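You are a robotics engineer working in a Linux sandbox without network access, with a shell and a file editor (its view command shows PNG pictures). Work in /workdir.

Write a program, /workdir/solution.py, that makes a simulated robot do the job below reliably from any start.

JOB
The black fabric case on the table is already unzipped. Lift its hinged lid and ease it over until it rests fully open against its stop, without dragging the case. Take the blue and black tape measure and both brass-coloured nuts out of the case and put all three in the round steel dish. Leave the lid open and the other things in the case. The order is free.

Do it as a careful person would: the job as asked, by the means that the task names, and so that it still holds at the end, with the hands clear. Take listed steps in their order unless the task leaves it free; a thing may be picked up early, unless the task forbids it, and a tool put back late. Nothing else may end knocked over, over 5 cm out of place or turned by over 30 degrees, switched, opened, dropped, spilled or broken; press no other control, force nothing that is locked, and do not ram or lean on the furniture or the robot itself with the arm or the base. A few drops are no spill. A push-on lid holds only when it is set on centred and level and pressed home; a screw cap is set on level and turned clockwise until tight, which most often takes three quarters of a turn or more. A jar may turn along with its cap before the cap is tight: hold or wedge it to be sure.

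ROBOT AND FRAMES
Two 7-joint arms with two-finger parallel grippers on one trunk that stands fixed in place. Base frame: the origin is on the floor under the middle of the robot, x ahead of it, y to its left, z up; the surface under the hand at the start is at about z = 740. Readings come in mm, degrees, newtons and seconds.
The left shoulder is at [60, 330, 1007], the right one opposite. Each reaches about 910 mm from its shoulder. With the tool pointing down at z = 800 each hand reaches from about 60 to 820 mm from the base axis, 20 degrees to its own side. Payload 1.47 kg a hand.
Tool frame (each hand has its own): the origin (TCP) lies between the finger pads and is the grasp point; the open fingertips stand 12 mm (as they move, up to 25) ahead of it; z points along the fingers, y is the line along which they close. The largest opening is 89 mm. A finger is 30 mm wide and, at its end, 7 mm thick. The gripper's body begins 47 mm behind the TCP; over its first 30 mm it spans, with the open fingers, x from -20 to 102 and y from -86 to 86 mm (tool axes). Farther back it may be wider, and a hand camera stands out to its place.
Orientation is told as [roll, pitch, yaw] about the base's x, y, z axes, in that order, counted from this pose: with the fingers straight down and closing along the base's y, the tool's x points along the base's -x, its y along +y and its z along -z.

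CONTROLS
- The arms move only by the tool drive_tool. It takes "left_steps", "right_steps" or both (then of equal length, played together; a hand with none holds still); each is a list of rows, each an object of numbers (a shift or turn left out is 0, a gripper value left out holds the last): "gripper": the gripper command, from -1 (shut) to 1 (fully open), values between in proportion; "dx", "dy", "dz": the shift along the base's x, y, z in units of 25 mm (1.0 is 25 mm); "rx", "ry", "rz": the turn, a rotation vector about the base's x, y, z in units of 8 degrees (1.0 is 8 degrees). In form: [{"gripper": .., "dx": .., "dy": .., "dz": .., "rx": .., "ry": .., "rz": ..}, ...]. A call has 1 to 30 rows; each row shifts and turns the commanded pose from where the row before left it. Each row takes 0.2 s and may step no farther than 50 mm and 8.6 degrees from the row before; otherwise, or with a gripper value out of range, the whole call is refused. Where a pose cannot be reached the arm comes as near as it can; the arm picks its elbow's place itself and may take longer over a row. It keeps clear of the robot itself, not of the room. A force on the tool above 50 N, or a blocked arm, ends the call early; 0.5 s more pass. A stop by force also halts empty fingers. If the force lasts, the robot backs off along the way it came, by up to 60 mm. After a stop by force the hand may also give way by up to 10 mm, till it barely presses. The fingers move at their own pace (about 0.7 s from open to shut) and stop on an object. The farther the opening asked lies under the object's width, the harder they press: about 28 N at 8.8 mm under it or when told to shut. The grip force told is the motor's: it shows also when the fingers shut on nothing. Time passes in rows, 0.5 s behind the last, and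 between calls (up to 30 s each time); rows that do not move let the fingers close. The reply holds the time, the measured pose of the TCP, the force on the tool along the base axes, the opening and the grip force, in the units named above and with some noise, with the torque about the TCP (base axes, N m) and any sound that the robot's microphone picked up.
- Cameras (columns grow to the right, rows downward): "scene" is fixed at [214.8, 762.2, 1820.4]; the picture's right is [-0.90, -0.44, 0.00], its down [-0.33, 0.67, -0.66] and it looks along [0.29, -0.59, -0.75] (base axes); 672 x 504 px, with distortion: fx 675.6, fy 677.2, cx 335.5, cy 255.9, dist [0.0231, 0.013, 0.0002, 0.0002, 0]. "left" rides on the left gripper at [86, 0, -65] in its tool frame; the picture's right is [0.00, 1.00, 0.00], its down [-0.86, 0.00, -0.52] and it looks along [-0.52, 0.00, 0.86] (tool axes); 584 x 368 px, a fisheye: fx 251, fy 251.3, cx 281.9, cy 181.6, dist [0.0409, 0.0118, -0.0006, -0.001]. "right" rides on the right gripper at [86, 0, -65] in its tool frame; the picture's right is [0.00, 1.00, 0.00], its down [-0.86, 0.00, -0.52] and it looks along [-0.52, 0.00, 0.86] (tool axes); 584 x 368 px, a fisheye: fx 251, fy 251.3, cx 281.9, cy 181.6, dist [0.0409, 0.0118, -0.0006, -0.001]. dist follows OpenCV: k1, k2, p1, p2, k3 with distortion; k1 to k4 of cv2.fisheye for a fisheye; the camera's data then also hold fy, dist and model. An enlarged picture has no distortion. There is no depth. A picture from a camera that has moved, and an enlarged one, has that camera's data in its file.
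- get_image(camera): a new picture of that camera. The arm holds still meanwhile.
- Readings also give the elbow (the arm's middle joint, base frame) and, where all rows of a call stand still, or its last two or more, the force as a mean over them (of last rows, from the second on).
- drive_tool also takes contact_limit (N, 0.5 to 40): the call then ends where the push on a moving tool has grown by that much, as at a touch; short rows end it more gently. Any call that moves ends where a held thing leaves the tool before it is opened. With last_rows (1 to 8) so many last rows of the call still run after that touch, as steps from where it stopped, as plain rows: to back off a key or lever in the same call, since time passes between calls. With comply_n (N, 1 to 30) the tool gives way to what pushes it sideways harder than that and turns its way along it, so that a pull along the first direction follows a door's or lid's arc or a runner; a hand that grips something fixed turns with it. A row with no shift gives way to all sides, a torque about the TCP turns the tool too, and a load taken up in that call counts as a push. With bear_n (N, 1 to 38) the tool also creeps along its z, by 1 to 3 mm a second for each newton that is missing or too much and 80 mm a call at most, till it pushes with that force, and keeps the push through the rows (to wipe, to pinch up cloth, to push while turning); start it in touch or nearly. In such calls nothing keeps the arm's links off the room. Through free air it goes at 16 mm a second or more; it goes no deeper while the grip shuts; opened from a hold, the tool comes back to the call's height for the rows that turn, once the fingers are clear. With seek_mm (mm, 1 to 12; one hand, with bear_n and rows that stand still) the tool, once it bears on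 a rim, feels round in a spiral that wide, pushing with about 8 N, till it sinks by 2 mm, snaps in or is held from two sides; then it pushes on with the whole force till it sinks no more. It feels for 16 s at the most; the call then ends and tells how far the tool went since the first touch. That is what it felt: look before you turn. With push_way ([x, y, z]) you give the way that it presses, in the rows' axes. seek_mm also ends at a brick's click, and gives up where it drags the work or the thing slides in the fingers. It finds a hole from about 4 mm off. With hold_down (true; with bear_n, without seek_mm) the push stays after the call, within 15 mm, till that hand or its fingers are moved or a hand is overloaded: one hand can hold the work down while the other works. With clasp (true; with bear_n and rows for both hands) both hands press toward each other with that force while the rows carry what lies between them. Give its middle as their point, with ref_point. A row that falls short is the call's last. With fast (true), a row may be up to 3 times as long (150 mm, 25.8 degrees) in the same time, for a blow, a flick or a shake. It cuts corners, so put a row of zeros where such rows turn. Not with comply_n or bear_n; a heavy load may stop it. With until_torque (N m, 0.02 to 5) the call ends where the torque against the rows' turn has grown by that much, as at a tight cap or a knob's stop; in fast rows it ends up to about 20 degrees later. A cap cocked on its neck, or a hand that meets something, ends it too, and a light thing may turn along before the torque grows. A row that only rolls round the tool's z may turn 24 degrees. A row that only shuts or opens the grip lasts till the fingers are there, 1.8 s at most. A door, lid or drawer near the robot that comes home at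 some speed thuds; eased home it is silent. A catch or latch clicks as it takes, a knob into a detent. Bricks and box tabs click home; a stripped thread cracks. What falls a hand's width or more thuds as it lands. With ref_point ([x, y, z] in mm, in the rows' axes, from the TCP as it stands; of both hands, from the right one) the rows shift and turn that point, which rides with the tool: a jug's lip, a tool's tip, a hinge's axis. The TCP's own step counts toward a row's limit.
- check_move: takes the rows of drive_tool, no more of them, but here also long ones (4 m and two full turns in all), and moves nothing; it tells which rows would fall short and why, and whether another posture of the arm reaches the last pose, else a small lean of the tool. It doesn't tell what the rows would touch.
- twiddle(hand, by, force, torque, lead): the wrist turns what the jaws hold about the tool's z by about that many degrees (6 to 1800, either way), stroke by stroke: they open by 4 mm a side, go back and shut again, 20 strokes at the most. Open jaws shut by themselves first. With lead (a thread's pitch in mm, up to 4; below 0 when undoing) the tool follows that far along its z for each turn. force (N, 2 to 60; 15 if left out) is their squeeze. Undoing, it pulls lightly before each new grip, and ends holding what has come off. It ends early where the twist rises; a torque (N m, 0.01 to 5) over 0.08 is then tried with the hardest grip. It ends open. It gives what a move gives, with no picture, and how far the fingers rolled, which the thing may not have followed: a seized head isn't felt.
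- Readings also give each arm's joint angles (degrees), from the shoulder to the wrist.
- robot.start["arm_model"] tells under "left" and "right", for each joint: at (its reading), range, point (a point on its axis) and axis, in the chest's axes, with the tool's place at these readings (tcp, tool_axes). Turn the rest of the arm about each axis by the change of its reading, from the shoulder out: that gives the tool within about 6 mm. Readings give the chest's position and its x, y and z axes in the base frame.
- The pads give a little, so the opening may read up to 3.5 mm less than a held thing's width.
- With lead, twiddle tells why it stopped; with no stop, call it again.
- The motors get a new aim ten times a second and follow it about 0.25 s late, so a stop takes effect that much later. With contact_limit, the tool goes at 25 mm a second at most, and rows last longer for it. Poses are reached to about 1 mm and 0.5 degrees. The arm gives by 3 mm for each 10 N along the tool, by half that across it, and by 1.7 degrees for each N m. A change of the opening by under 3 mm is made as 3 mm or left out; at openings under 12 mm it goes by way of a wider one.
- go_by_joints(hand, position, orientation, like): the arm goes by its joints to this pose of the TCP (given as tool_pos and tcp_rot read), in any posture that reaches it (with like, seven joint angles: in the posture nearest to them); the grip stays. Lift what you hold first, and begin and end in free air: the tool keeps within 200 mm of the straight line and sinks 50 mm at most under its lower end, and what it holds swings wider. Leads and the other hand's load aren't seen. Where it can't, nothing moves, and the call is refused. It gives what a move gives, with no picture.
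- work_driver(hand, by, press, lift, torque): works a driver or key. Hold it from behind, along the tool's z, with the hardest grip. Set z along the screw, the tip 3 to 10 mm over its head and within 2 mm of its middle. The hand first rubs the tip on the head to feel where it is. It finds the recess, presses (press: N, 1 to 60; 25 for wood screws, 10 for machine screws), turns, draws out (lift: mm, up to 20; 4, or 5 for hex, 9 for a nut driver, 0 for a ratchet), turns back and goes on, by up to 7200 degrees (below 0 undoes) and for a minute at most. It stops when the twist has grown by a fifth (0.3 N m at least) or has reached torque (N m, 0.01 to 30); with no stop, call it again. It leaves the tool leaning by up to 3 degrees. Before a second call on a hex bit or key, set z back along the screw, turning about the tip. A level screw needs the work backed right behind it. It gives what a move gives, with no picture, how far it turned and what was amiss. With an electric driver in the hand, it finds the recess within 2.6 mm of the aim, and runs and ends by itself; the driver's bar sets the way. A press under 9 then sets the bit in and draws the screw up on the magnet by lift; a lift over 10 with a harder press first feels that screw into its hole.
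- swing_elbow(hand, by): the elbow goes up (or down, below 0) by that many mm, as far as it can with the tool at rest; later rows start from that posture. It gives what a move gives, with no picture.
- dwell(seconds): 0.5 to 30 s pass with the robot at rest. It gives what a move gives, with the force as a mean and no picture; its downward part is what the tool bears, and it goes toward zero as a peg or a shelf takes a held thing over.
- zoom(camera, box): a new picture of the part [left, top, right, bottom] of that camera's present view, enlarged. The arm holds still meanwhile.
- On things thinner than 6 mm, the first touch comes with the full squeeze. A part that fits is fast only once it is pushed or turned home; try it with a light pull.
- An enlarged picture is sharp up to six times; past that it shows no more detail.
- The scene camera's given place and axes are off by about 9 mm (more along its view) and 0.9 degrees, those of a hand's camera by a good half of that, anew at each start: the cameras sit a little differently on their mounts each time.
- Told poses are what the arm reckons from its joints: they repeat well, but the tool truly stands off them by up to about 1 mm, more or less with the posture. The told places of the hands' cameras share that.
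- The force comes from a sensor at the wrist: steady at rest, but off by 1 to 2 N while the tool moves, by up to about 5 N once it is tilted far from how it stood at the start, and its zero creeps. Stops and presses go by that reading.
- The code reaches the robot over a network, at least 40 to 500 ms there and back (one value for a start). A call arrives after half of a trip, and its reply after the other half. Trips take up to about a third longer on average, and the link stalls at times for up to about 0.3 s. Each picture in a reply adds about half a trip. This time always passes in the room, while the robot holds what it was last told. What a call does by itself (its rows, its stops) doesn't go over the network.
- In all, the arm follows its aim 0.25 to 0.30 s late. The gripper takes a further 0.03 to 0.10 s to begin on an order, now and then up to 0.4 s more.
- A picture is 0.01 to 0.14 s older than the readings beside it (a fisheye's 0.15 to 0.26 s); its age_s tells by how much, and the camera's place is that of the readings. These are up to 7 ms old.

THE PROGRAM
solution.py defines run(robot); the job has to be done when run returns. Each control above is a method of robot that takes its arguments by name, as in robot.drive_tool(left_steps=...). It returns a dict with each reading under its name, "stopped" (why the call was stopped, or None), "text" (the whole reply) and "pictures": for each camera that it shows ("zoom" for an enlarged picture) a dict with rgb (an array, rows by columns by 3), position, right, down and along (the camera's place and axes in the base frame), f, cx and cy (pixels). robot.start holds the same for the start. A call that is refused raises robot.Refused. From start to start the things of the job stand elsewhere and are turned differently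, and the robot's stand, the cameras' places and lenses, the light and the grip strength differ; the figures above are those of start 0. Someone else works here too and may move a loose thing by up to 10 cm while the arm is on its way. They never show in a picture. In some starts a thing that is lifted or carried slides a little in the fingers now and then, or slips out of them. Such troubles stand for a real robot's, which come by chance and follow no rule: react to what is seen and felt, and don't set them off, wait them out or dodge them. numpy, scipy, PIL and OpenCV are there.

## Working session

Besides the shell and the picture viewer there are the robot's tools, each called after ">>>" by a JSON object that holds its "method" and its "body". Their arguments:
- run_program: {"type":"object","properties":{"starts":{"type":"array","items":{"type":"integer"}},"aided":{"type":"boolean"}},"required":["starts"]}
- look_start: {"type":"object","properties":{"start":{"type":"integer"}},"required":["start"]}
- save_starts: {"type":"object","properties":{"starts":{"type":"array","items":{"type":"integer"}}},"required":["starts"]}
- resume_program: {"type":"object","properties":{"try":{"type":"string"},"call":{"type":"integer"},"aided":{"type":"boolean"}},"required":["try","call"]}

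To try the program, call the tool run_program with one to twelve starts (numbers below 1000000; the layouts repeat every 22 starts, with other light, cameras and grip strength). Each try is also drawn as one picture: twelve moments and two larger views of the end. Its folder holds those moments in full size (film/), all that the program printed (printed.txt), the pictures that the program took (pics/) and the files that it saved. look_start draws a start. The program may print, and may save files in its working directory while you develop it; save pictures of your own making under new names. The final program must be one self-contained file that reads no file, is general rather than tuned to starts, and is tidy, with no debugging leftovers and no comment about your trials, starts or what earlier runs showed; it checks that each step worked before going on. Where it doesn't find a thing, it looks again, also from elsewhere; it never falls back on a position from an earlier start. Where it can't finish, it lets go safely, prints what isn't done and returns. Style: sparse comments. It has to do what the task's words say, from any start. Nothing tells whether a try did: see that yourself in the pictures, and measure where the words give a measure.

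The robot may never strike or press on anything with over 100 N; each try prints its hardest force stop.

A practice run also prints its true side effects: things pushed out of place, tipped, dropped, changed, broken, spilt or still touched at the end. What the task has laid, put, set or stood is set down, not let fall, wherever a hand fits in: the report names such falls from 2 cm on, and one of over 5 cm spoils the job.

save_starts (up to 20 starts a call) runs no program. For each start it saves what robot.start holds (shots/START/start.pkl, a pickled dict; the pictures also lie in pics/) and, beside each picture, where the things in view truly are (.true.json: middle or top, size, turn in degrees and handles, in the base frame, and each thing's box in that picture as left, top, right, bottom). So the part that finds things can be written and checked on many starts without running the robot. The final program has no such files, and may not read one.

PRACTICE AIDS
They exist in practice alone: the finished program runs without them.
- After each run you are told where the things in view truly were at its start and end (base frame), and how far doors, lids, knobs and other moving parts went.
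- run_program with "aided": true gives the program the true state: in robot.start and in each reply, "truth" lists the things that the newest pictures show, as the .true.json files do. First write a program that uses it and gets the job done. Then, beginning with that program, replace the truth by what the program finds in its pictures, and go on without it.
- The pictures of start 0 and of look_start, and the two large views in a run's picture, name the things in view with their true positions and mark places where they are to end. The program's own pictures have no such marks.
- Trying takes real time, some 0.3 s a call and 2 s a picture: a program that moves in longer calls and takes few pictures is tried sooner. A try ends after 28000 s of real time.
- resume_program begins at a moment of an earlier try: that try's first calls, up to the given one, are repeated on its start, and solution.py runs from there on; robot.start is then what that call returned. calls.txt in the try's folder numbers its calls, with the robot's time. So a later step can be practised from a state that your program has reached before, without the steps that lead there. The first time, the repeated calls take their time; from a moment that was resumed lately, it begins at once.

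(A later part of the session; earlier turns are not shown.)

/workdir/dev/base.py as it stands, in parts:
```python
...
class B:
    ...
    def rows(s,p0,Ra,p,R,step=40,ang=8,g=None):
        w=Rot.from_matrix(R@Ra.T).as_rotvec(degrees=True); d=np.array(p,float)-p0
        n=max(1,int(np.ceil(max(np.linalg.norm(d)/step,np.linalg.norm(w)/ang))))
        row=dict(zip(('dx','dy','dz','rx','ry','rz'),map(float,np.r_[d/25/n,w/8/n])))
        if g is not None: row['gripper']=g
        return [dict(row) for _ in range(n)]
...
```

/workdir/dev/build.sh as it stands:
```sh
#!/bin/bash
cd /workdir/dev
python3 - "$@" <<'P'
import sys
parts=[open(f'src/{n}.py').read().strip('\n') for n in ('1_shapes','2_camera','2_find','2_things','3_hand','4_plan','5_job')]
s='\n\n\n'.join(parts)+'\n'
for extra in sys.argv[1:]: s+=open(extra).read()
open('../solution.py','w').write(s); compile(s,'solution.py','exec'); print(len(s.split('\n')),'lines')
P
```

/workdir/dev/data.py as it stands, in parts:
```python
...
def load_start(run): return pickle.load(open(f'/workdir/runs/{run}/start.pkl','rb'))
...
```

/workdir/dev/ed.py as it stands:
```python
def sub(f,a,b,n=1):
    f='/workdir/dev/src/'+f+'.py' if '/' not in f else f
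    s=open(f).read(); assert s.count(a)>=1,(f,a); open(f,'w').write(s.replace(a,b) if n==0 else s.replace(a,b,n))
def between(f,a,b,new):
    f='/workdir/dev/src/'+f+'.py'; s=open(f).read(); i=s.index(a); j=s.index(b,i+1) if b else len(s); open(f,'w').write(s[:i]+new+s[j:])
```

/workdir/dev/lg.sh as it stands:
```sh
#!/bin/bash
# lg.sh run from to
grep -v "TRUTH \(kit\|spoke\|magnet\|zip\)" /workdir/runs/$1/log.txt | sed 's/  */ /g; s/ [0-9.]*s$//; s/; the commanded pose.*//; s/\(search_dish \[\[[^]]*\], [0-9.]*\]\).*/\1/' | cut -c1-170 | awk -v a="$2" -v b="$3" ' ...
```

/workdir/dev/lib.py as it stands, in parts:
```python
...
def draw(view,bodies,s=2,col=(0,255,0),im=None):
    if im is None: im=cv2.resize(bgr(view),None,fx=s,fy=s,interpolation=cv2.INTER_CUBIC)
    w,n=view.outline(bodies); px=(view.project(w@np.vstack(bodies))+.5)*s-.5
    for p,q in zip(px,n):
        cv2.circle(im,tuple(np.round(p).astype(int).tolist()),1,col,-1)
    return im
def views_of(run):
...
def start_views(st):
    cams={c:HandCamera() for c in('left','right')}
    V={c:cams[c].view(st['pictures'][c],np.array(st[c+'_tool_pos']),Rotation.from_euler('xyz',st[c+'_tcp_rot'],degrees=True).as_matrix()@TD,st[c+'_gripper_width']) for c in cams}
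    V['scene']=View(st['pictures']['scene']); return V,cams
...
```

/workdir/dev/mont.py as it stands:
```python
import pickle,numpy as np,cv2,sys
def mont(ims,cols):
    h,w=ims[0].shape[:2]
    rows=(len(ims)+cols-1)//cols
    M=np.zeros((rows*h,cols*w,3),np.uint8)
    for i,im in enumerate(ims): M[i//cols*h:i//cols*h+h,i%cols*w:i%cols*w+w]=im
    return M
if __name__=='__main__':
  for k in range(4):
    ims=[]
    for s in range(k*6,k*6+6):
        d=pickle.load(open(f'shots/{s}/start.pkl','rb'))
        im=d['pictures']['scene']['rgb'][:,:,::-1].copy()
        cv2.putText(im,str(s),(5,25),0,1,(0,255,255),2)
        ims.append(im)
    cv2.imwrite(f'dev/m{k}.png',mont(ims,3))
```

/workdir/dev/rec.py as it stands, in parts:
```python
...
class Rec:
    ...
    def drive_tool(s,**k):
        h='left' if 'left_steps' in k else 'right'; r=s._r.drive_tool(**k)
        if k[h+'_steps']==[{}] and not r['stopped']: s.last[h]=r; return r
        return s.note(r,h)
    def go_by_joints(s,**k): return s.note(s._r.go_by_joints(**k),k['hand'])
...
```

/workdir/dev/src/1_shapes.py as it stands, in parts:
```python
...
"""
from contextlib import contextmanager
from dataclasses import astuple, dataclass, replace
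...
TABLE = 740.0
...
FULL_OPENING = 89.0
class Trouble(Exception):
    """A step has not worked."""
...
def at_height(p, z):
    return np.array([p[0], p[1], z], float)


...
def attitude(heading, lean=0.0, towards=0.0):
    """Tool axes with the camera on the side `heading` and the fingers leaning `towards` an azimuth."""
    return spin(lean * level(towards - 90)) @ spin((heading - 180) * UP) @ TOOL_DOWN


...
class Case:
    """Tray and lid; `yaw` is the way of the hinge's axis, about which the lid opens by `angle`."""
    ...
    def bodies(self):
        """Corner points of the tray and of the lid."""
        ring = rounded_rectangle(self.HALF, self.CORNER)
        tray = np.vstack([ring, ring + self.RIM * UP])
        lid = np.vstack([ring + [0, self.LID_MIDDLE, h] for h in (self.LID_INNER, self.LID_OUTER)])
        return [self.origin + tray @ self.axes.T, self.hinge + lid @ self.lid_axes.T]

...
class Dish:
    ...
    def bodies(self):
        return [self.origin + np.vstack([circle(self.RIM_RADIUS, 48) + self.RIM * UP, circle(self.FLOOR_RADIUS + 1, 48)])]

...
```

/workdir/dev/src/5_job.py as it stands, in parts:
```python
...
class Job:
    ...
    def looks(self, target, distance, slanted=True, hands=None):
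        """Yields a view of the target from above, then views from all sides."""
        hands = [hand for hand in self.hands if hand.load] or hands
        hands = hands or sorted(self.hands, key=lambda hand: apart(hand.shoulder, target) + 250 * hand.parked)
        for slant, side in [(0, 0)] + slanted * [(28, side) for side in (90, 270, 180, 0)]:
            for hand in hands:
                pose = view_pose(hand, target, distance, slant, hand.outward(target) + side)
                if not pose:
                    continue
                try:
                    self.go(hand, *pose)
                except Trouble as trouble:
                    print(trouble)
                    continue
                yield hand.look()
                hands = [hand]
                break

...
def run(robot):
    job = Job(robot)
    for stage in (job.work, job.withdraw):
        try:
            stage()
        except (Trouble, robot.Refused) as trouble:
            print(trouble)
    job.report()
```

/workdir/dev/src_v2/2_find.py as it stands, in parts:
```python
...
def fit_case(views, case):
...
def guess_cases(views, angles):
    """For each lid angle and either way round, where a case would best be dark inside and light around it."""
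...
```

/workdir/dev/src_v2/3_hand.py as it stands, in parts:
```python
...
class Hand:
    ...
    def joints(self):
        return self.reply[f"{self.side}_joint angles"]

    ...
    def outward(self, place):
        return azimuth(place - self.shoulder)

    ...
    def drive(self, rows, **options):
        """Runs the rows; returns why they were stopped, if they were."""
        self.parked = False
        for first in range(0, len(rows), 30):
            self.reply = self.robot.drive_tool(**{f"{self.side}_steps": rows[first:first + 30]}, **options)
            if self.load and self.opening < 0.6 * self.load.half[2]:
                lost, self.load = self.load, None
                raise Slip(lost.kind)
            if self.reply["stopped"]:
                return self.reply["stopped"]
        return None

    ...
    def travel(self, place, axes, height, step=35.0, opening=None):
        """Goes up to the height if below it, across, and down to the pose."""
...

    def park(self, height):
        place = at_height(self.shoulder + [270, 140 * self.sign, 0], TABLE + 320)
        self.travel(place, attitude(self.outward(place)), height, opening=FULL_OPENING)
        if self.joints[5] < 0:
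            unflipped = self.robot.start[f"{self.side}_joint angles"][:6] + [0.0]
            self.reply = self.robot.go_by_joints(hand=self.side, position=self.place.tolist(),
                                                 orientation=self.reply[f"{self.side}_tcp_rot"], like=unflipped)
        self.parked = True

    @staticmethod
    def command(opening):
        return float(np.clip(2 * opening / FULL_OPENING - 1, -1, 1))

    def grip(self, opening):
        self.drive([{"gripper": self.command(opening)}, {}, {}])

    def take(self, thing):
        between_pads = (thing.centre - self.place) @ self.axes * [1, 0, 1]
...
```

View /workdir/runs/019_start64/film.png

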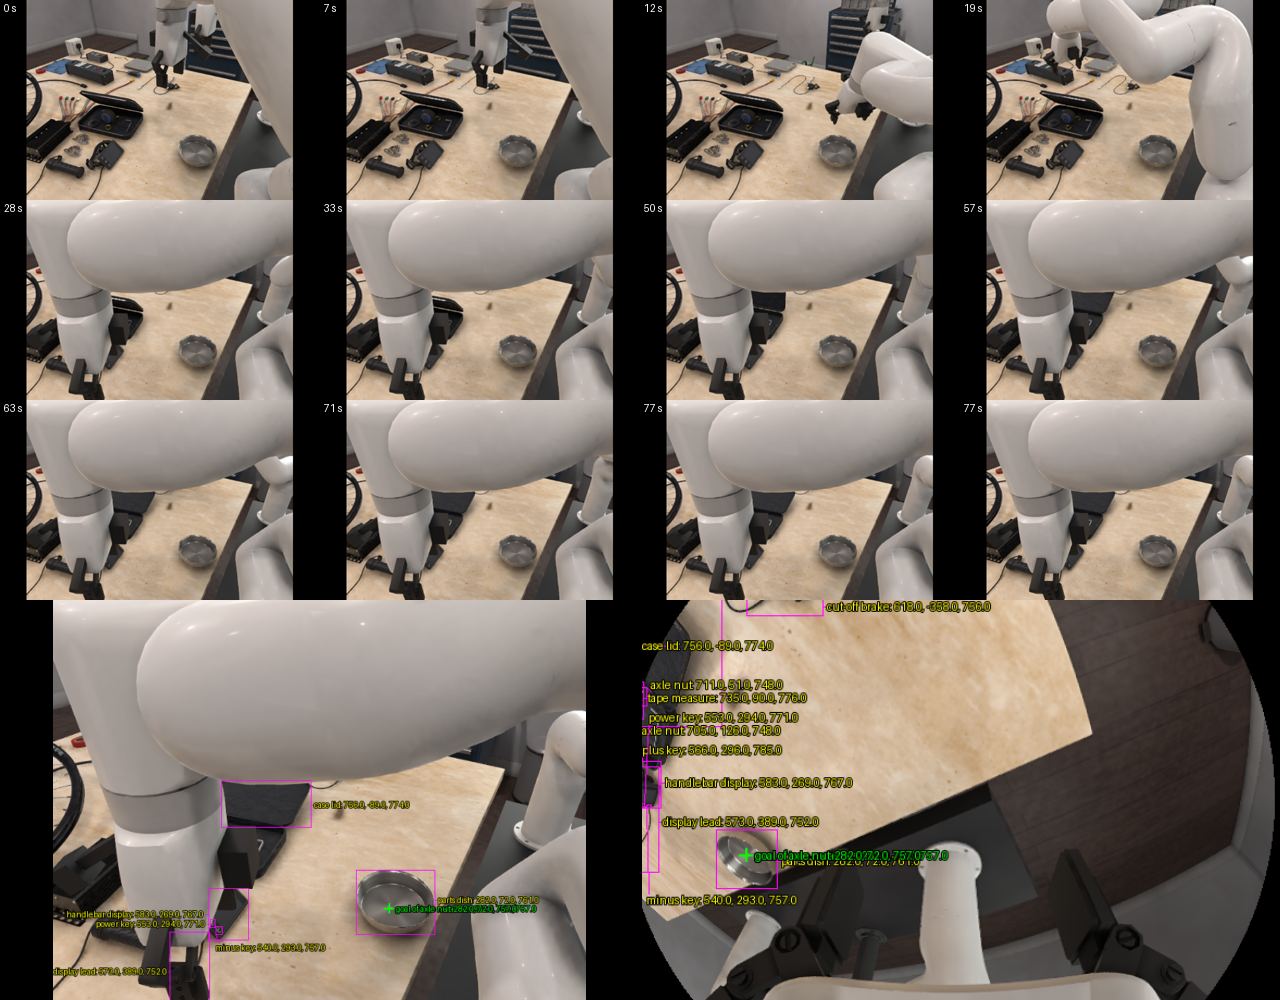

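```bash
cd /workdir/dev; python3 - <<'P'
from ed import *
between('3_hand','''    def park(self, height):''','''    @staticmethod''','''    def park(self, height):
        for rise in (320, 345, 370, 395):
            place = at_height(self.shoulder + [270, 140 * self.sign, 0], TABLE + rise)
            self.travel(place, attitude(self.outward(place)), height, opening=FULL_OPENING)
            if self.joints[5] < 0:
                self.unflip_wrist()
            if self.joints[5] > 0:
                break
        self.parked = True

    def unflip_wrist(self):
        usual = self.robot.start[f"{self.side}_joint angles"][:6] + [0.0]
        with suppress(self.robot.Refused):
            self.reply = self.robot.go_by_joints(hand=self.side, position=self.place.tolist(),
                                                 orientation=self.reply[f"{self.side}_tcp_rot"], like=usual)

''')
sub('1_shapes','from contextlib import contextmanager','from contextlib import contextmanager, suppress')
sub('3_hand','''            self.reply = self.robot.drive_tool(**{f"{self.side}_steps": rows[first:first + 30]}, **options)
''','''            try:
                self.reply = self.robot.drive_tool(**{f"{self.side}_steps": rows[first:first + 30]}, **options)
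            except self.robot.Refused as refusal:
                raise Trouble(refusal) from refusal
''')
sub('5_job','except (Trouble, robot.Refused) as trouble:','except Trouble as trouble:')
P
for r in ../runs/01[6-9]*; do if grep -q go_by $r/calls.txt; then echo $r; grep -B1 "q\[[^]]*\]" $r/log.txt | grep "right\|left" | grep -E "\[33[0-9]\.[0-9], -?4[67]" | sed 's/F\[.*q/q/' | cut -c1-120 | head -3; fi; done | head -50
python3 - <<'P'
import pickle,glob,numpy as np
J=[[pickle.load(open(f'/workdir/shots/{n}/start.pkl','rb'))[s+'_joint angles'] for s in('left','right')] for n in range(40)]
J=np.array(J); print(J.min(0),J.max(0),sep='\n')
P
```

```text
../runs/016_start40
[withdraw] t223.5 left [330.3, 470.8, 1061.5] [0.0, -0.5, -152.6] q[131.6, 82.9, 5.6]
../runs/016_start42
[find_dish] t7.4 right [330.3, -469.0, 1059.6] [-0.3, 0.0, 152.4] q[132.5, 82.2, 6.2]
[open_lid-swing_lid] t77.5 right [330.4, -467.7, 1061.1] [-0.3, 0.0, 152.8] q[109.2, -85.7, 143.4]
[open_lid-swing_lid] t84.4 right [330.5, -467.6, 1061.4] [-0.4, -0.1, 152.9] q[131.2, 87.5, 23.6]
../runs/016_start48
[find_dish] t7.4 left [331.0, 469.7, 1059.7] [0.1, 0.2, -152.6] q[132.4, 82.6, 10.3]
[open_lid-swing_lid] t67.5 right [331.7, -468.8, 1060.9] [0.1, 0.5, 152.9] q[108.1, -81.3, 154.3]
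[open_lid-swing_lid] t71.9 right [331.2, -468.8, 1060.7] [0.3, 0.5, 152.9] q[131.2, 89.1, 27.6]
../runs/016_start49
../runs/016_start50
[find_dish] t7.2 left [331.3, 470.0, 1061.6] [0.3, 0.1, -152.8] q[131.9, 82.8, 9.5]
../runs/017_start11
[find_dish] t7.6 right [330.7, -471.0, 1058.1] [0.0, 0.1, 152.6] q[132.7, 81.5, 2.9]
[open_lid-swing_lid] t93.3 right [330.0, -469.9, 1060.2] [-0.5, 0.5, 152.6] q[131.7, 87.0, 23.7]
[withdraw] t461.8 left [330.3, 470.4, 1060.2] [-0.2, -0.2, -152.5] q[130.4, 91.3, 30.8]
../runs/017_start18
[find_dish] t7.4 left [330.7, 470.1, 1060.2] [-0.1, -0.1, -152.2] q[132.2, 82.2, 5.8]
[open_lid-swing_lid] t74.3 right [330.1, -470.0, 1060.0] [-0.7, 0.2, 152.6] q[109.4, -85.4, 143.3]
[open_lid-swing_lid] t79.5 right [330.0, -470.0, 1060.2] [-0.9, 0.2, 152.5] q[130.9, 89.9, 28.9]
../runs/017_start20
[open_lid-swing_lid] t74.5 right [330.1, -470.1, 1060.9] [-0.5, -0.1, 152.8] q[108.2, -83.2, 149.6]
../runs/017_start5
../runs/018_start54
[find_dish] t7.2 right [330.9, -470.9, 1061.3] [0.0, 0.2, 152.5] q[132.1, 82.2, 6.0]
[swing_lid-look_at] t29.8 left [331.1, 468.5, 1060.4] [-0.1, 0.0, -152.5] q[131.7, 85.3, 19.3]
../runs/018_start55
[swing_lid-look_at] t30.5 left [330.1, 469.7, 1059.9] [-0.1, 0.1, -152.6] q[132.4, 82.9, 10.6]
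../runs/019_start55
[open_lid-swing_lid] t78.5 right [330.4, -469.2, 1060.0] [-0.1, 0.2, 152.9] q[107.9, -80.9, 155.7]
[open_lid-swing_lid] t83.4 right [330.0, -469.1, 1060.2] [-0.2, 0.0, 152.9] q[131.4, 87.2, 23.4]
../runs/019_start59
[open_lid-swing_lid] t75.8 right [330.4, -469.3, 1058.0] [-0.3, -0.3, 152.7] q[107.8, -80.7, 157.2]
[open_lid-swing_lid] t81.0 right [330.4, -469.1, 1057.5] [-0.2, -0.3, 152.8] q[131.3, 88.3, 25.8]
[withdraw] t234.6 left [330.2, 470.6, 1060.8] [0.4, -0.3, -152.4] q[131.6, 84.4, 15.2]
../runs/019_start62
../runs/019_start64
[find_dish] t7.1 right [331.0, -471.5, 1059.5] [-0.2, -0.1, 152.3] q[132.1, 82.5, 8.4]
[open_lid-swing_lid] t70.7 right [330.6, -469.2, 1061.0] [-0.5, 0.2, 152.5] q[108.4, -83.1, 149.9]
[withdraw] t71.5 right [330.1, -470.0, 1059.7] [0.0, -0.3, 152.6] q[108.3, -83.1, 149.9]
[[  45.6  -49.   -47.4  103.5  -31.1   84.8 -151.5]
 [  10.9  -29.1  -27.5   84.4  -12.7   80.  -148.8]]
[[ 8.550e+01 -2.260e+01 -1.220e+01  1.266e+02 -5.100e+00  1.074e+02
  -1.302e+02]
 [ 6.960e+01  4.200e+00  2.010e+01  1.212e+02  1.000e-01  9.780e+01
  -1.367e+02]]
```

```bash
cd /workdir/dev; ./build.sh rec.py fault.py
```

```text
1685 lines
```

>>> {"method": "run_program", "body": {"starts": [64,66,67,68,69,70,71,72], "aided": true}}

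```text
start 64: the program ran to its end; ended at 1767 s after 1328 calls; force stops 1, the hardest at 81 N; side effects: dish was pushed out of place; picture: runs/020_start64/film.png
truly, at the start (base frame, mm): case lid middle [726.0, 49.0, 845.0], turned to 49.6 degrees (shut 0.0, open 170.0); tape measure middle [735.0, 90.0, 776.0], turned 10.0 degrees; parts dish middle [282.0, 72.0, 761.0], turned 45.0 degrees; axle nut middle [705.0, 126.0, 748.0], turned -90.0 degrees; axle nut middle [711.0, 51.0, 748.0], turned -70.0 degrees; plus key middle [566.0, 296.0, 785.0], slid to -0.0 (shut 0.0, open 2.0); power key middle [553.0, 294.0, 771.0], slid to -0.0 (shut 0.0, open 2.0); handlebar display middle [583.0, 269.0, 767.0], turned -90.0 degrees; minus key middle [540.0, 293.0, 757.0], slid to -0.0 (shut 0.0, open 2.0)
truly, at the end (base frame, mm): 
truly, parts that move: case lid turns from 0 (shut) to 170 (open) degrees: 49.6 at the start, 49.6 to 170 on the way, 170 at the end; plus key slides from 0 (shut) to 2 (open) mm: -0 at the start, -0 to -0 on the way, -0 at the end; power key slides from 0 (shut) to 2 (open) mm: -0 at the start, -0 to -0 on the way, -0 at the end; minus key slides from 0 (shut) to 2 (open) mm: -0 at the start, -0 to -0 on the way, -0 at the end; right clamp screw turns from 0 (shut) to 360 (open) degrees: -0 at the start, -0 to -0 on the way, -0 at the end; zip slider slides from 0 (shut) to 197 (open) mm: 197 at the start, 197 to 197 on the way, 197 at the end; right clamp band turns from 0 (shut) to 15 (open) degrees: 0 at the start, 0 to 0 on the way, 0 at the end; left clamp screw turns from 0 (shut) to 360 (open) degrees: 0 at the start, 0 to 0 on the way, 0 at the end
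FAULT tape 0.45
the tape slipped out of the fingers
the nut is not where it was
FAULT nut 0.74
the nut slipped out of the fingers
FAULT nut 0.47
the nut slipped out of the fingers
the right hand met something on its way
the tape is not where it was
the tape is not where it was
the tape is not where it was
the tape is not where it was
the right hand did not get to its place
the right hand did not get to its place
the dish was not found
the left hand did not get to its place
the dish was not found
the hand does not reach into the dish
no hand can grasp the tape
the hand does not reach into the dish
the dish was not found
Not done: 1 x tape not in the dish; 2 x nut not in the dish

start 66: the program ran to its end; ended at 304 s after 190 calls; force stops 0; side effects: none; picture: runs/020_start66/film.png
truly, at the start (base frame, mm): case lid middle [776.0, 98.0, 845.0], turned to 49.6 degrees (shut 0.0, open 170.0); tape measure middle [785.0, 139.0, 776.0], turned 10.0 degrees; parts dish middle [336.0, 121.0, 761.0], turned -86.0 degrees; axle nut middle [755.0, 176.0, 748.0], turned -90.0 degrees; axle nut middle [761.0, 100.0, 748.0], turned -70.0 degrees; plus key middle [616.0, 346.0, 785.0], slid to -0.0 (shut 0.0, open 2.0); power key middle [603.0, 344.0, 771.0], slid to -0.0 (shut 0.0, open 2.0); minus key middle [590.0, 342.0, 757.0], slid to -0.0 (shut 0.0, open 2.0); handlebar display middle [633.0, 319.0, 767.0], turned -90.0 degrees; display lead middle [623.0, 439.0, 752.0]; kit hex key middle [690.0, 121.0, 745.0], turned -70.0 degrees
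truly, at the end (base frame, mm): case lid middle [806.0, -40.0, 774.0], turned to 170.0 degrees (shut 0.0, open 170.0); tape measure middle [309.0, 112.0, 787.0], turned -66.0 degrees; parts dish middle [336.0, 121.0, 761.0], turned -86.0 degrees; axle nut middle [373.0, 127.0, 764.0], turned 158.0 degrees; axle nut middle [353.0, 94.0, 759.0], turned -52.0 degrees; plus key middle [616.0, 346.0, 785.0], slid to -0.0 (shut 0.0, open 2.0); power key middle [603.0, 344.0, 771.0], slid to -0.0 (shut 0.0, open 2.0); minus key middle [590.0, 342.0, 757.0], slid to -0.0 (shut 0.0, open 2.0); display lead middle [623.0, 439.0, 752.0]; handlebar display middle [633.0, 319.0, 767.0], turned -90.0 degrees
truly, parts that move: case lid turns from 0 (shut) to 170 (open) degrees: 49.6 at the start, 49.6 to 170 on the way, 170 at the end; plus key slides from 0 (shut) to 2 (open) mm: -0 at the start, -0 to -0 on the way, -0 at the end; power key slides from 0 (shut) to 2 (open) mm: -0 at the start, -0 to -0 on the way, -0 at the end; minus key slides from 0 (shut) to 2 (open) mm: -0 at the start, -0 to -0 on the way, -0 at the end; zip slider slides from 0 (shut) to 197 (open) mm: 197 at the start, 197 to 197 on the way, 197 at the end; right clamp screw turns from 0 (shut) to 360 (open) degrees: -0 at the start, -0 to -0 on the way, -0 at the end; right clamp band turns from 0 (shut) to 15 (open) degrees: 0 at the start, 0 to 0 on the way, 0 at the end; left clamp screw turns from 0 (shut) to 360 (open) degrees: 0 at the start, 0 to 0 on the way, 0 at the end
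FAULT tape 0.26
the tape slipped out of the fingers
FAULT nut 0.36
the nut slipped out of the fingers
FAULT nut 0.62
the nut slipped out of the fingers
Done: the lid is open and all three things are in the dish.

start 67: the program ran to its end; ended at 636 s after 373 calls; force stops 0; side effects: none; picture: runs/020_start67/film.png
truly, at the start (base frame, mm): case lid middle [776.0, 98.0, 845.0], turned to 49.6 degrees (shut 0.0, open 170.0); tape measure middle [785.0, 139.0, 776.0], turned 10.0 degrees; parts dish middle [473.0, -108.0, 761.0], turned 40.0 degrees; axle nut middle [755.0, 176.0, 748.0], turned -90.0 degrees; axle nut middle [761.0, 100.0, 748.0], turned -70.0 degrees; plus key middle [616.0, 346.0, 785.0], slid to -0.0 (shut 0.0, open 2.0); power key middle [603.0, 344.0, 771.0], slid to -0.0 (shut 0.0, open 2.0)
truly, at the end (base frame, mm): case lid middle [806.0, -41.0, 774.0], turned to 170.0 degrees (shut 0.0, open 170.0); tape measure middle [467.0, -121.0, 770.0], turned -41.0 degrees; parts dish middle [471.0, -109.0, 761.0], turned 40.0 degrees; axle nut middle [505.0, -89.0, 759.0], turned 51.0 degrees; axle nut middle [489.0, -77.0, 759.0], turned 119.0 degrees; plus key middle [616.0, 346.0, 785.0], slid to -0.0 (shut 0.0, open 2.0); power key middle [603.0, 344.0, 771.0], slid to -0.0 (shut 0.0, open 2.0); minus key middle [590.0, 342.0, 757.0], slid to -0.0 (shut 0.0, open 2.0); display lead middle [623.0, 439.0, 752.0]; handlebar display middle [633.0, 319.0, 767.0], turned -90.0 degrees
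truly, parts that move: case lid turns from 0 (shut) to 170 (open) degrees: 49.6 at the start, 49.6 to 170 on the way, 170 at the end; plus key slides from 0 (shut) to 2 (open) mm: -0 at the start, -0 to -0 on the way, -0 at the end; power key slides from 0 (shut) to 2 (open) mm: -0 at the start, -0 to -0 on the way, -0 at the end; minus key slides from 0 (shut) to 2 (open) mm: -0 at the start, -0 to -0 on the way, -0 at the end; right clamp screw turns from 0 (shut) to 360 (open) degrees: -0 at the start, -0 to -0 on the way, -0 at the end; zip slider slides from 0 (shut) to 197 (open) mm: 197 at the start, 197 to 197 on the way, 197 at the end; left clamp screw turns from 0 (shut) to 360 (open) degrees: 0 at the start, 0 to 0 on the way, 0 at the end; cut-off lever turns from 0 (shut) to 26 (open) degrees: -0 at the start, -0 to -0 on the way, -0 at the end
FAULT tape 0.24
the tape slipped out of the fingers
the tape is not where it was
FAULT nut 0.45
the nut slipped out of the fingers
FAULT nut 0.92
the nut slipped out of the fingers
the fingers did not get down beside the nut
the fingers did not get down beside the nut
the fingers did not get down beside the nut
the left hand did not get to its place
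Done: the lid is open and all three things are in the dish.

start 68: the program ran to its end; ended at 90 s after 50 calls; force stops 0; side effects: none; picture: runs/020_start68/film.png
truly, at the start (base frame, mm): case lid middle [776.0, 98.0, 845.0], turned to 49.6 degrees (shut 0.0, open 170.0); tape measure middle [785.0, 139.0, 776.0], turned 10.0 degrees; parts dish middle [463.0, -33.0, 761.0], turned -92.0 degrees; axle nut middle [755.0, 176.0, 748.0], turned -90.0 degrees; axle nut middle [761.0, 100.0, 748.0], turned -70.0 degrees
truly, at the end (base frame, mm): case lid middle [776.0, 98.0, 845.0], turned to 49.6 degrees (shut 0.0, open 170.0); tape measure middle [785.0, 139.0, 776.0], turned 10.0 degrees; parts dish middle [463.0, -33.0, 761.0], turned -92.0 degrees; axle nut middle [755.0, 176.0, 748.0], turned -90.0 degrees; plus key middle [616.0, 346.0, 785.0], slid to -0.0 (shut 0.0, open 2.0); power key middle [603.0, 344.0, 771.0], slid to -0.0 (shut 0.0, open 2.0); minus key middle [590.0, 342.0, 757.0], slid to -0.0 (shut 0.0, open 2.0); display lead middle [623.0, 439.0, 752.0]; handlebar display middle [633.0, 319.0, 767.0], turned -90.0 degrees
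truly, parts that move: case lid turns from 0 (shut) to 170 (open) degrees: 49.6 at the start, 49.6 to 49.6 on the way, 49.6 at the end; plus key slides from 0 (shut) to 2 (open) mm: -0 at the start, -0 to -0 on the way, -0 at the end; power key slides from 0 (shut) to 2 (open) mm: -0 at the start, -0 to -0 on the way, -0 at the end; minus key slides from 0 (shut) to 2 (open) mm: -0 at the start, -0 to -0 on the way, -0 at the end; right clamp screw turns from 0 (shut) to 360 (open) degrees: -0 at the start, -0 to -0 on the way, -0 at the end; zip slider slides from 0 (shut) to 197 (open) mm: 197 at the start, 197 to 197 on the way, 197 at the end; right clamp band turns from 0 (shut) to 15 (open) degrees: 0 at the start, 0 to 0 on the way, 0 at the end; left clamp screw turns from 0 (shut) to 360 (open) degrees: 0 at the start, 0 to 0 on the way, 0 at the end
the case is not where it was
the case is not where it was
the case is not where it was
the case is not where it was
the lid did not open
Not done: the lid is not open; 1 x tape not in the dish; 2 x nut not in the dish

start 69: the program ran to its end; ended at 857 s after 393 calls; force stops 0; side effects: axle nut was let fall 3 cm into its place; picture: runs/020_start69/film.png
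truly, at the start (base frame, mm): case lid middle [776.0, 99.0, 845.0], turned to 49.6 degrees (shut 0.0, open 170.0); tape measure middle [785.0, 140.0, 776.0], turned 10.0 degrees; parts dish middle [377.0, 166.0, 761.0], turned -115.0 degrees; axle nut middle [755.0, 176.0, 748.0], turned -90.0 degrees; axle nut middle [761.0, 101.0, 748.0], turned -70.0 degrees; plus key middle [616.0, 346.0, 785.0], slid to -0.0 (shut 0.0, open 2.0); power key middle [603.0, 344.0, 771.0], slid to -0.0 (shut 0.0, open 2.0); minus key middle [590.0, 343.0, 757.0], slid to -0.0 (shut 0.0, open 2.0); handlebar display middle [633.0, 319.0, 767.0], turned -90.0 degrees
truly, at the end (base frame, mm): case lid middle [802.0, -37.0, 774.0], turned to 170.0 degrees (shut 0.0, open 170.0); tape measure middle [376.0, 176.0, 770.0], turned -4.0 degrees; parts dish middle [377.0, 166.0, 761.0], turned -115.0 degrees; axle nut middle [380.0, 123.0, 764.0], turned 93.0 degrees; axle nut middle [627.0, 149.0, 773.0], turned -63.0 degrees; plus key middle [616.0, 346.0, 785.0], slid to -0.0 (shut 0.0, open 2.0); power key middle [603.0, 344.0, 771.0], slid to -0.0 (shut 0.0, open 2.0); minus key middle [590.0, 343.0, 757.0], slid to -0.0 (shut 0.0, open 2.0); display lead middle [623.0, 439.0, 752.0]; handlebar display middle [633.0, 319.0, 767.0], turned -90.0 degrees
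truly, parts that move: case lid turns from 0 (shut) to 170 (open) degrees: 49.6 at the start, 49.6 to 170 on the way, 170 at the end; plus key slides from 0 (shut) to 2 (open) mm: -0 at the start, -0 to -0 on the way, -0 at the end; power key slides from 0 (shut) to 2 (open) mm: -0 at the start, -0 to -0 on the way, -0 at the end; minus key slides from 0 (shut) to 2 (open) mm: -0 at the start, -0 to -0 on the way, -0 at the end; right clamp screw turns from 0 (shut) to 360 (open) degrees: -0 at the start, -0 to -0 on the way, -0 at the end; zip slider slides from 0 (shut) to 197 (open) mm: 197 at the start, 197 to 197 on the way, 197 at the end; right clamp band turns from 0 (shut) to 15 (open) degrees: 0 at the start, 0 to 0 on the way, 0 at the end; left clamp screw turns from 0 (shut) to 360 (open) degrees: 0 at the start, 0 to 0 on the way, 0 at the end
FAULT tape 0.37
the tape slipped out of the fingers
the nut is not where it was
FAULT nut 0.64
the nut slipped out of the fingers
FAULT nut 0.37
the nut slipped out of the fingers
no hand reaches the nut
no hand reaches the nut
no hand reaches the nut
no hand reaches the nut
no hand can grasp the nut
no hand can grasp the nut
no hand can grasp the nut
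no hand can grasp the nut
no hand can grasp the nut
no hand can grasp the nut
no hand can grasp the nut
no hand can grasp the nut
no hand can grasp the nut
no hand can grasp the nut
no hand can grasp the nut
no hand can grasp the nut
no hand can grasp the nut
no hand can grasp the nut
no hand can grasp the nut
no hand can grasp the nut
no hand can grasp the nut
no hand can grasp the nut
no hand can grasp the nut
no hand can grasp the nut
no hand can grasp the nut
no hand can grasp the nut
Not done: 1 x nut not in the dish

start 70: the program ran to its end; ended at 363 s after 254 calls; force stops 0; side effects: none; picture: runs/020_start70/film.png
truly, at the start (base frame, mm): case lid middle [726.0, 98.0, 845.0], turned to 49.6 degrees (shut 0.0, open 170.0); tape measure middle [735.0, 139.0, 776.0], turned 10.0 degrees; parts dish middle [384.0, -97.0, 761.0], turned -23.0 degrees; axle nut middle [705.0, 176.0, 748.0], turned -90.0 degrees; axle nut middle [711.0, 100.0, 748.0], turned -70.0 degrees; plus key middle [566.0, 346.0, 785.0], slid to -0.0 (shut 0.0, open 2.0); handlebar display middle [583.0, 319.0, 767.0], turned -90.0 degrees; kit hex key middle [640.0, 121.0, 745.0], turned -70.0 degrees; zip case middle [718.0, 138.0, 754.0], turned -78.0 degrees; display lead middle [573.0, 439.0, 752.0]
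truly, at the end (base frame, mm): case lid middle [755.0, -40.0, 774.0], turned to 170.0 degrees (shut 0.0, open 170.0); tape measure middle [383.0, -112.0, 770.0], turned -54.0 degrees; parts dish middle [384.0, -97.0, 761.0], turned -23.0 degrees; axle nut middle [403.0, -55.0, 764.0], turned 172.0 degrees; axle nut middle [370.0, -60.0, 759.0], turned 116.0 degrees; plus key middle [566.0, 346.0, 785.0], slid to -0.0 (shut 0.0, open 2.0); power key middle [553.0, 344.0, 771.0], slid to -0.0 (shut 0.0, open 2.0); minus key middle [540.0, 342.0, 757.0], slid to -0.0 (shut 0.0, open 2.0); display lead middle [573.0, 439.0, 752.0]; handlebar display middle [583.0, 319.0, 767.0], turned -90.0 degrees; throttle grip middle [655.0, 431.0, 760.0], turned to -0.0 degrees (shut 0.0, open 65.0)
truly, parts that move: case lid turns from 0 (shut) to 170 (open) degrees: 49.6 at the start, 49.6 to 170 on the way, 170 at the end; plus key slides from 0 (shut) to 2 (open) mm: -0 at the start, -0 to -0 on the way, -0 at the end; throttle grip turns from 0 (shut) to 65 (open) degrees: -0 at the start, -0 to -0 on the way, -0 at the end; power key slides from 0 (shut) to 2 (open) mm: -0 at the start, -0 to -0 on the way, -0 at the end; minus key slides from 0 (shut) to 2 (open) mm: -0 at the start, -0 to -0 on the way, -0 at the end; zip slider slides from 0 (shut) to 197 (open) mm: 197 at the start, 197 to 197 on the way, 197 at the end; right clamp screw turns from 0 (shut) to 360 (open) degrees: -0 at the start, -0 to -0 on the way, -0 at the end; right clamp band turns from 0 (shut) to 15 (open) degrees: 0 at the start, 0 to 0 on the way, 0 at the end
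FAULT tape 0.36
the tape slipped out of the fingers
FAULT nut 0.92
the nut slipped out of the fingers
FAULT nut 0.86
the nut slipped out of the fingers
Done: the lid is open and all three things are in the dish.

start 71: the program ran to its end; ended at 330 s after 188 calls; force stops 0; side effects: none; picture: runs/020_start71/film.png
truly, at the start (base frame, mm): case lid middle [726.0, 98.0, 845.0], turned to 49.6 degrees (shut 0.0, open 170.0); tape measure middle [735.0, 139.0, 776.0], turned 10.0 degrees; parts dish middle [445.0, 78.0, 761.0], turned 175.0 degrees; axle nut middle [705.0, 176.0, 748.0], turned -90.0 degrees; axle nut middle [711.0, 100.0, 748.0], turned -70.0 degrees; plus key middle [566.0, 346.0, 785.0], slid to -0.0 (shut 0.0, open 2.0); power key middle [553.0, 344.0, 771.0], slid to -0.0 (shut 0.0, open 2.0); handlebar display middle [583.0, 319.0, 767.0], turned -90.0 degrees; minus key middle [540.0, 342.0, 757.0], slid to -0.0 (shut 0.0, open 2.0); kit hex key middle [640.0, 121.0, 745.0], turned -70.0 degrees; display lead middle [573.0, 439.0, 752.0]
truly, at the end (base frame, mm): case lid middle [757.0, -40.0, 774.0], turned to 170.0 degrees (shut 0.0, open 170.0); tape measure middle [431.0, 55.0, 787.0], turned -33.0 degrees; parts dish middle [445.0, 78.0, 761.0], turned 175.0 degrees; axle nut middle [439.0, 113.0, 759.0], turned -173.0 degrees; axle nut middle [474.0, 88.0, 759.0], turned -109.0 degrees; plus key middle [566.0, 346.0, 785.0], slid to -0.0 (shut 0.0, open 2.0); power key middle [553.0, 344.0, 771.0], slid to -0.0 (shut 0.0, open 2.0); minus key middle [540.0, 342.0, 757.0], slid to -0.0 (shut 0.0, open 2.0); display lead middle [573.0, 439.0, 752.0]; handlebar display middle [583.0, 319.0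, 767.0], turned -90.0 degrees; throttle grip middle [655.0, 431.0, 760.0], turned to -0.0 degrees (shut 0.0, open 65.0)
truly, parts that move: case lid turns from 0 (shut) to 170 (open) degrees: 49.6 at the start, 49.6 to 170 on the way, 170 at the end; plus key slides from 0 (shut) to 2 (open) mm: -0 at the start, -0 to -0 on the way, -0 at the end; power key slides from 0 (shut) to 2 (open) mm: -0 at the start, -0 to -0 on the way, -0 at the end; minus key slides from 0 (shut) to 2 (open) mm: -0 at the start, -0 to -0 on the way, -0 at the end; right clamp screw turns from 0 (shut) to 360 (open) degrees: -0 at the start, -0 to -0 on the way, -0 at the end; zip slider slides from 0 (shut) to 197 (open) mm: 197 at the start, 197 to 197 on the way, 197 at the end; right clamp band turns from 0 (shut) to 15 (open) degrees: 0 at the start, 0 to 0 on the way, 0 at the end; throttle grip turns from 0 (shut) to 65 (open) degrees: -0 at the start, -0 to -0 on the way, -0 at the end
FAULT tape 0.34
the tape slipped out of the fingers
FAULT nut 0.3
the nut slipped out of the fingers
FAULT nut 0.49
the nut slipped out of the fingers
Done: the lid is open and all three things are in the dish.

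start 72: the program ran to its end; ended at 344 s after 239 calls; force stops 0; side effects: none; picture: runs/020_start72/film.png
truly, at the start (base frame, mm): case lid middle [726.0, 99.0, 845.0], turned to 49.6 degrees (shut 0.0, open 170.0); tape measure middle [735.0, 140.0, 776.0], turned 10.0 degrees; parts dish middle [367.0, -63.0, 761.0], turned 29.0 degrees; axle nut middle [705.0, 176.0, 748.0], turned -90.0 degrees; axle nut middle [711.0, 101.0, 748.0], turned -70.0 degrees; handlebar display middle [583.0, 319.0, 767.0], turned -90.0 degrees; kit hex key middle [640.0, 121.0, 745.0], turned -70.0 degrees; display lead middle [573.0, 439.0, 752.0]
truly, at the end (base frame, mm): case lid middle [758.0, -42.0, 774.0], turned to 170.0 degrees (shut 0.0, open 170.0); tape measure middle [337.0, -74.0, 787.0], turned -71.0 degrees; parts dish middle [367.0, -63.0, 761.0], turned 29.0 degrees; axle nut middle [385.0, -37.0, 759.0], turned 156.0 degrees; axle nut middle [398.0, -78.0, 759.0], turned -157.0 degrees; plus key middle [566.0, 346.0, 785.0], slid to -0.0 (shut 0.0, open 2.0); power key middle [553.0, 344.0, 771.0], slid to -0.0 (shut 0.0, open 2.0); minus key middle [540.0, 343.0, 757.0], slid to -0.0 (shut 0.0, open 2.0); display lead middle [573.0, 439.0, 752.0]; handlebar display middle [583.0, 319.0, 767.0], turned -90.0 degrees; throttle grip middle [654.0, 431.0, 760.0], turned to -0.0 degrees (shut 0.0, open 65.0)
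truly, parts that move: case lid turns from 0 (shut) to 170 (open) degrees: 49.6 at the start, 49.6 to 170 on the way, 170 at the end; throttle grip turns from 0 (shut) to 65 (open) degrees: -0 at the start, -0 to -0 on the way, -0 at the end; power key slides from 0 (shut) to 2 (open) mm: -0 at the start, -0 to -0 on the way, -0 at the end; minus key slides from 0 (shut) to 2 (open) mm: -0 at the start, -0 to -0 on the way, -0 at the end; zip slider slides from 0 (shut) to 197 (open) mm: 197 at the start, 197 to 197 on the way, 197 at the end; right clamp screw turns from 0 (shut) to 360 (open) degrees: -0 at the start, -0 to -0 on the way, -0 at the end; right clamp band turns from 0 (shut) to 15 (open) degrees: 0 at the start, 0 to 0 on the way, 0 at the end; left clamp screw turns from 0 (shut) to 360 (open) degrees: 0 at the start, 0 to 0 on the way, 0 at the end
FAULT tape 0.34
the tape slipped out of the fingers
FAULT nut 0.8
the nut slipped out of the fingers
FAULT nut 0.39
the nut slipped out of the fingers
the nut is not where it was
Done: the lid is open and all three things are in the dish.
```

```bash
cd /workdir/dev; ./lg.sh 020_start68 0 9; ls ../runs/020_start68/ | head -30; cat view.py; cat data.py
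```

```text
 search_dish [[[458.0, -38.0], 0.75]
 search_dish [[[462.0, -38.0], 0.80]
 search_dish [[[468.0, -34.0], 0.83]
[find_dish] t7.0 left [330.2, 469.8, 1059.0] [0.1, -0.3, -152.5] F[0.2, -0.2, 0.0] w88.7 q[132.2, 82.8, 9.7]
[find_dish] t11.8 right [421.0, -68.1, 979.4] [0.0, 19.9, -144.1] F[-0.2, 0.2, 0.1] w88.7 q[140.1, 38.0, -1.7]
 PIC 1 right find_dish
 TRUTH tape measure [785.0, 139.0, 776.0] 10.0 1 [743.0, 810.0]
 TRUTH parts dish [463.0, -33.0, 761.0] -92.0 0 [740.0, 782.0]
 TRUTH axle nut [755.0, 176.0, 748.0] -90.0 0 [743.0, 754.0]
 TRUTH axle nut [761.0, 100.0, 748.0] -70.0 0 [743.0, 754.0]
 search_dish [[[460.0, -36.0], 0.91]
 fit_dish Fit([462.2, -34.4] s0.96)
 search_case Fit([762.6, 130.9, 11.8, 48.7] s0.69)
[find_case] t16.9 right [420.4, -68.6, 1000.0] [0.1, 20.0, -144.0] F[0.0, 0.1, 0.0] w88.7 q[137.9, 41.7, -1.8]
[find_case] t19.2 right [648.6, 56.4, 1023.3] [-0.2, 34.9, -147.1] F[-0.3, -0.1, -0.2] w88.7 q[93.5, 29.7, 2.1]
 PIC 2 right find_case
 search_case Fit([763.8, 128.3, -168.4, 4.5] s0.68)
 track_case Fit([769.1, 125.2, -168.1, 19.8] s0.68)
[swing_lid-look_at] t29.7 right [330.5, -468.4, 1060.3] [0.2, 0.1, 152.8] F[-0.4, -0.2, -0.3] w88.7 q[132.2, 83.4, 12.7]
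[swing_lid-look_at] t34.2 left [712.4, 140.8, 1050.3] [-0.3, 20.3, 163.9] F[-0.1, 0.0, 0.6] w88.7 q[76.9, 57.9, 0.9]
 PIC 3 left swing_lid-look_at
 track_case Fit([776.5, 132.9, -168.3, 16.2] s0.66)
[open_lid-swing_lid] t39.3 left [622.2, -19.1, 838.4] [-39.4, 37.8, 165.1] F[0.5, 0.0, 2.1] w58.0 q[84.6, 58.3, 78.0]
 PIC 4 left open_lid-swing_lid
 track_case Fit([767.7, 139.3, -167.5, 17.0] s0.57)
SAY the case is not where it was
[check_lid-look_at] t42.7 left [622.4, -19.2, 1000.1] [-39.3, 37.7, 165.1] F[0.1, -0.1, 3.0] w58.0 q[79.3, 69.8, 63.6]
[check_lid-look_at] t45.8 left [699.8, 231.9, 1058.9] [0.1, 20.0, 171.3] F[0.0, 0.2, 0.9] w88.7 q[85.6, 56.5, -1.8]
 PIC 5 left check_lid-look_at
 track_case Fit([775.9, 141.2, -168.4, 7.3] s0.69)
[swing_lid-look_at] t49.6 left [720.0, 156.8, 1049.9] [0.0, 20.0, 165.7] F[0.3, 0.4, 0.9] w88.7 q[75.5, 58.6, -0.7]
 PIC 6 left swing_lid-look_at
 track_case Fit([782.1, 134.6, -168.4, 21.6] s0.69)
[open_lid-swing_lid] t54.0 left [628.8, -11.1, 858.7] [-39.2, 37.5, 165.1] F[0.0, 0.5, 3.1] w58.0 q[85.6, 57.0, 74.7]
 PIC 7 left open_lid-swing_lid
 track_case Fit([767.6, 139.5, -167.6, 13.0] s0.52)
SAY the case is not where it was
[check_lid-look_at] t56.6 left [628.2, -12.2, 999.9] [-39.0, 37.3, 165.1] F[0.4, -0.1, 2.3] w58.0 q[80.1, 67.7, 62.0]
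[check_lid-look_at] t59.1 left [705.8, 234.0, 1059.8] [0.1, 20.4, 171.6] F[0.2, -0.1, 1.2] w88.7 q[84.3, 56.6, -2.4]
 PIC 8 left check_lid-look_at
 track_case Fit([775.5, 141.1, -168.4, 7.3] s0.68)
[swing_lid-look_at] t62.2 left [719.0, 156.5, 1049.7] [-0.2, 19.9, 165.1] F[0.1, 0.3, 0.7] w88.7 q[75.5, 58.7, -1.8]
 PIC 9 left swing_lid-look_at
 track_case Fit([781.7, 134.6, -168.4, 21.3] s0.67)
[open_lid-swing_lid] t66.4 left [629.0, -12.0, 858.3] [-39.3, 37.6, 165.2] F[0.3, 0.1, 2.8] w58.0 q[85.4, 55.4, 73.2]
calls.txt
film
film.png
log.txt
p01_find_dish.pkl
p02_find_case.pkl
p03_swing_lid-look_at.pkl
p04_open_lid-swing_lid.pkl
p05_check_lid-look_at.pkl
p06_swing_lid-look_at.pkl
p07_open_lid-swing_lid.pkl
p08_check_lid-look_at.pkl
p09_swing_lid-look_at.pkl
p10_open_lid-swing_lid.pkl
p11_check_lid-look_at.pkl
p12_swing_lid-look_at.pkl
p13_open_lid-swing_lid.pkl
p14_check_lid-look_at.pkl
pics
printed.txt
solution.py
start.pkl
import pickle,sys,numpy as np,cv2
sys.path.insert(0,'/workdir/dev')
from mont import mont
import argparse
ap=argparse.ArgumentParser(); ap.add_argument('f',nargs='+'); ap.add_argument('-c',type=int,default=2); ap.add_argument('-s',type=float,default=1.5); ap.add_argument('-g',type=float,default=0.7); ap.add_argument('-o',default='/workdir/dev/v.png')
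a=ap.parse_args()
ims=[]
for f in a.f:
    if f.endswith('.pkl'): im=pickle.load(open(f,'rb'))['pic']['rgb'][:,:,::-1]
    else: im=cv2.imread(f)
    im=(255*(im/255.)**a.g).astype(np.uint8)
    im=cv2.resize(im,None,fx=a.s,fy=a.s,interpolation=cv2.INTER_CUBIC if a.s>1 else cv2.INTER_AREA)
    cv2.putText(im,f.split('/')[-1][:-4],(5,20),0,.6,(0,255,255),2); ims.append(im)
h=max(i.shape[0] for i in ims); w=max(i.shape[1] for i in ims)
ims=[cv2.copyMakeBorder(i,0,h-i.shape[0],0,w-i.shape[1],cv2.BORDER_CONSTANT) for i in ims]
cv2.imwrite(a.o,mont(ims,a.c))
import pickle,glob,json,os,sys,numpy as np,cv2
from scipy.spatial.transform import Rotation
TD=np.diag([-1.,1,-1])
def load_run(run):
    out=[]
    for f in sorted(glob.glob(f'/workdir/runs/{run}/p*.pkl')):
        d=pickle.load(open(f,'rb')); d['name']=os.path.basename(f)[:-4]; s=d['state']; c=d['cam']
        if c!='scene':
            d['place']=np.array(s[c+'_tool_pos']); d['axes']=Rotation.from_euler('xyz',s[c+'_tcp_rot'],degrees=True).as_matrix()@TD; d['opening']=s[c+'_gripper_width']
        out.append(d)
    return out
def load_start(run): return pickle.load(open(f'/workdir/runs/{run}/start.pkl','rb'))
RUNS=['007_start11']+[f'008_start{s}' for s in (0,1,3,5,7,16)]
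```

```bash
cd /workdir/dev; cat > t_68.py <<'P'
from lib import *
run='020_start68'
V,cams=start_views(load_start(run)); P=views_of(run)
true=Case(768,138,12,49.6); wrong=Case(769.1,125.2,-168.1,19.8)
ims=[]
for v in [V['scene'],V['left'],V['right']]+[p['view'] for p in P[1:4]]:
    im=draw(v,true.bodies(),1.0); im=draw(v,wrong.bodies(),1.0,(0,0,255),im)
    ims.append(cv2.copyMakeBorder(im,0,504-im.shape[0],0,672-im.shape[1],0))
    for c in (true,wrong):
        f=fit_case([v],c); print(np.round(astuple(f.found),1),round(f.matched),f.seen,f.total,round(f.support,2),round(f.evidence))
cv2.imwrite('v.png',mont(ims,3))
views=[V['scene'],V['left'],V['right'],P[1]['view']]
for g in guess_cases(views,(15,50,90,165))+[true]:
    f=fit_case(views,g); print(np.round(astuple(g)),np.round(astuple(f.found),1),round(f.matched),f.seen,f.total,round(f.support,2),round(f.evidence))
P
python3 t_68.py
```

```text
[761.6 129.3  12.1  48.9] 212 252 252 0.84 171
[ 762.1  129.3 -168.4    4.3] 117 146 146 0.8 88
[771.7 132.5  11.7  48. ] 88 91 91 0.97 85
[ 771.4  131.6 -168.3    7. ] 57 73 73 0.78 41
[777.1 141.4  12.4  48.4] 51 53 76 0.96 49
[ 778.8  134.4 -168.6   12.4] 40 53 69 0.75 27
[767.3 139.8  12.4  47.3] 118 155 161 0.76 81
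[ 768.6  125.1 -168.2   20.8] 104 149 149 0.7 58
[767.3 143.2  12.1  47.8] 126 167 167 0.75 85
[ 776.5  132.9 -168.3   16.2] 99 151 151 0.66 48
[766.6 139.   12.4  47.3] 148 157 228 0.94 139
[ 767.6  139.3 -167.5   19.9] 84 151 199 0.56 17
[764 132 192  15] [ 763.8  128.3 -168.4    4.5] 281 414 429 0.68 148
[764 120   6  15] [763.4 129.3  11.8   5.7] 254 417 433 0.61 90
[764 132   6  50] [763.4 134.9  11.9  48.4] 314 505 533 0.62 122
[752 120 198  50] [ 764.1  126.7 -167.9   48.2] 191 467 498 0.41 -86
[752 132 234  90] [ 762.6  139.1 -128.5   91.5] 110 602 625 0.18 -383
[728 108 114 165] [731.1  91.  120.6 173. ] 112 702 724 0.16 -477
[860 156 294 165] [872.5 160.5 -60.8 166.9] 84 618 656 0.14 -450
[728 108 114  90] [716.8 123.3 112.1  86.6] 124 823 859 0.15 -575
[768. 138.  12.  50.] [763.5 134.9  12.   48.4] 313 505 533 0.62 120
```

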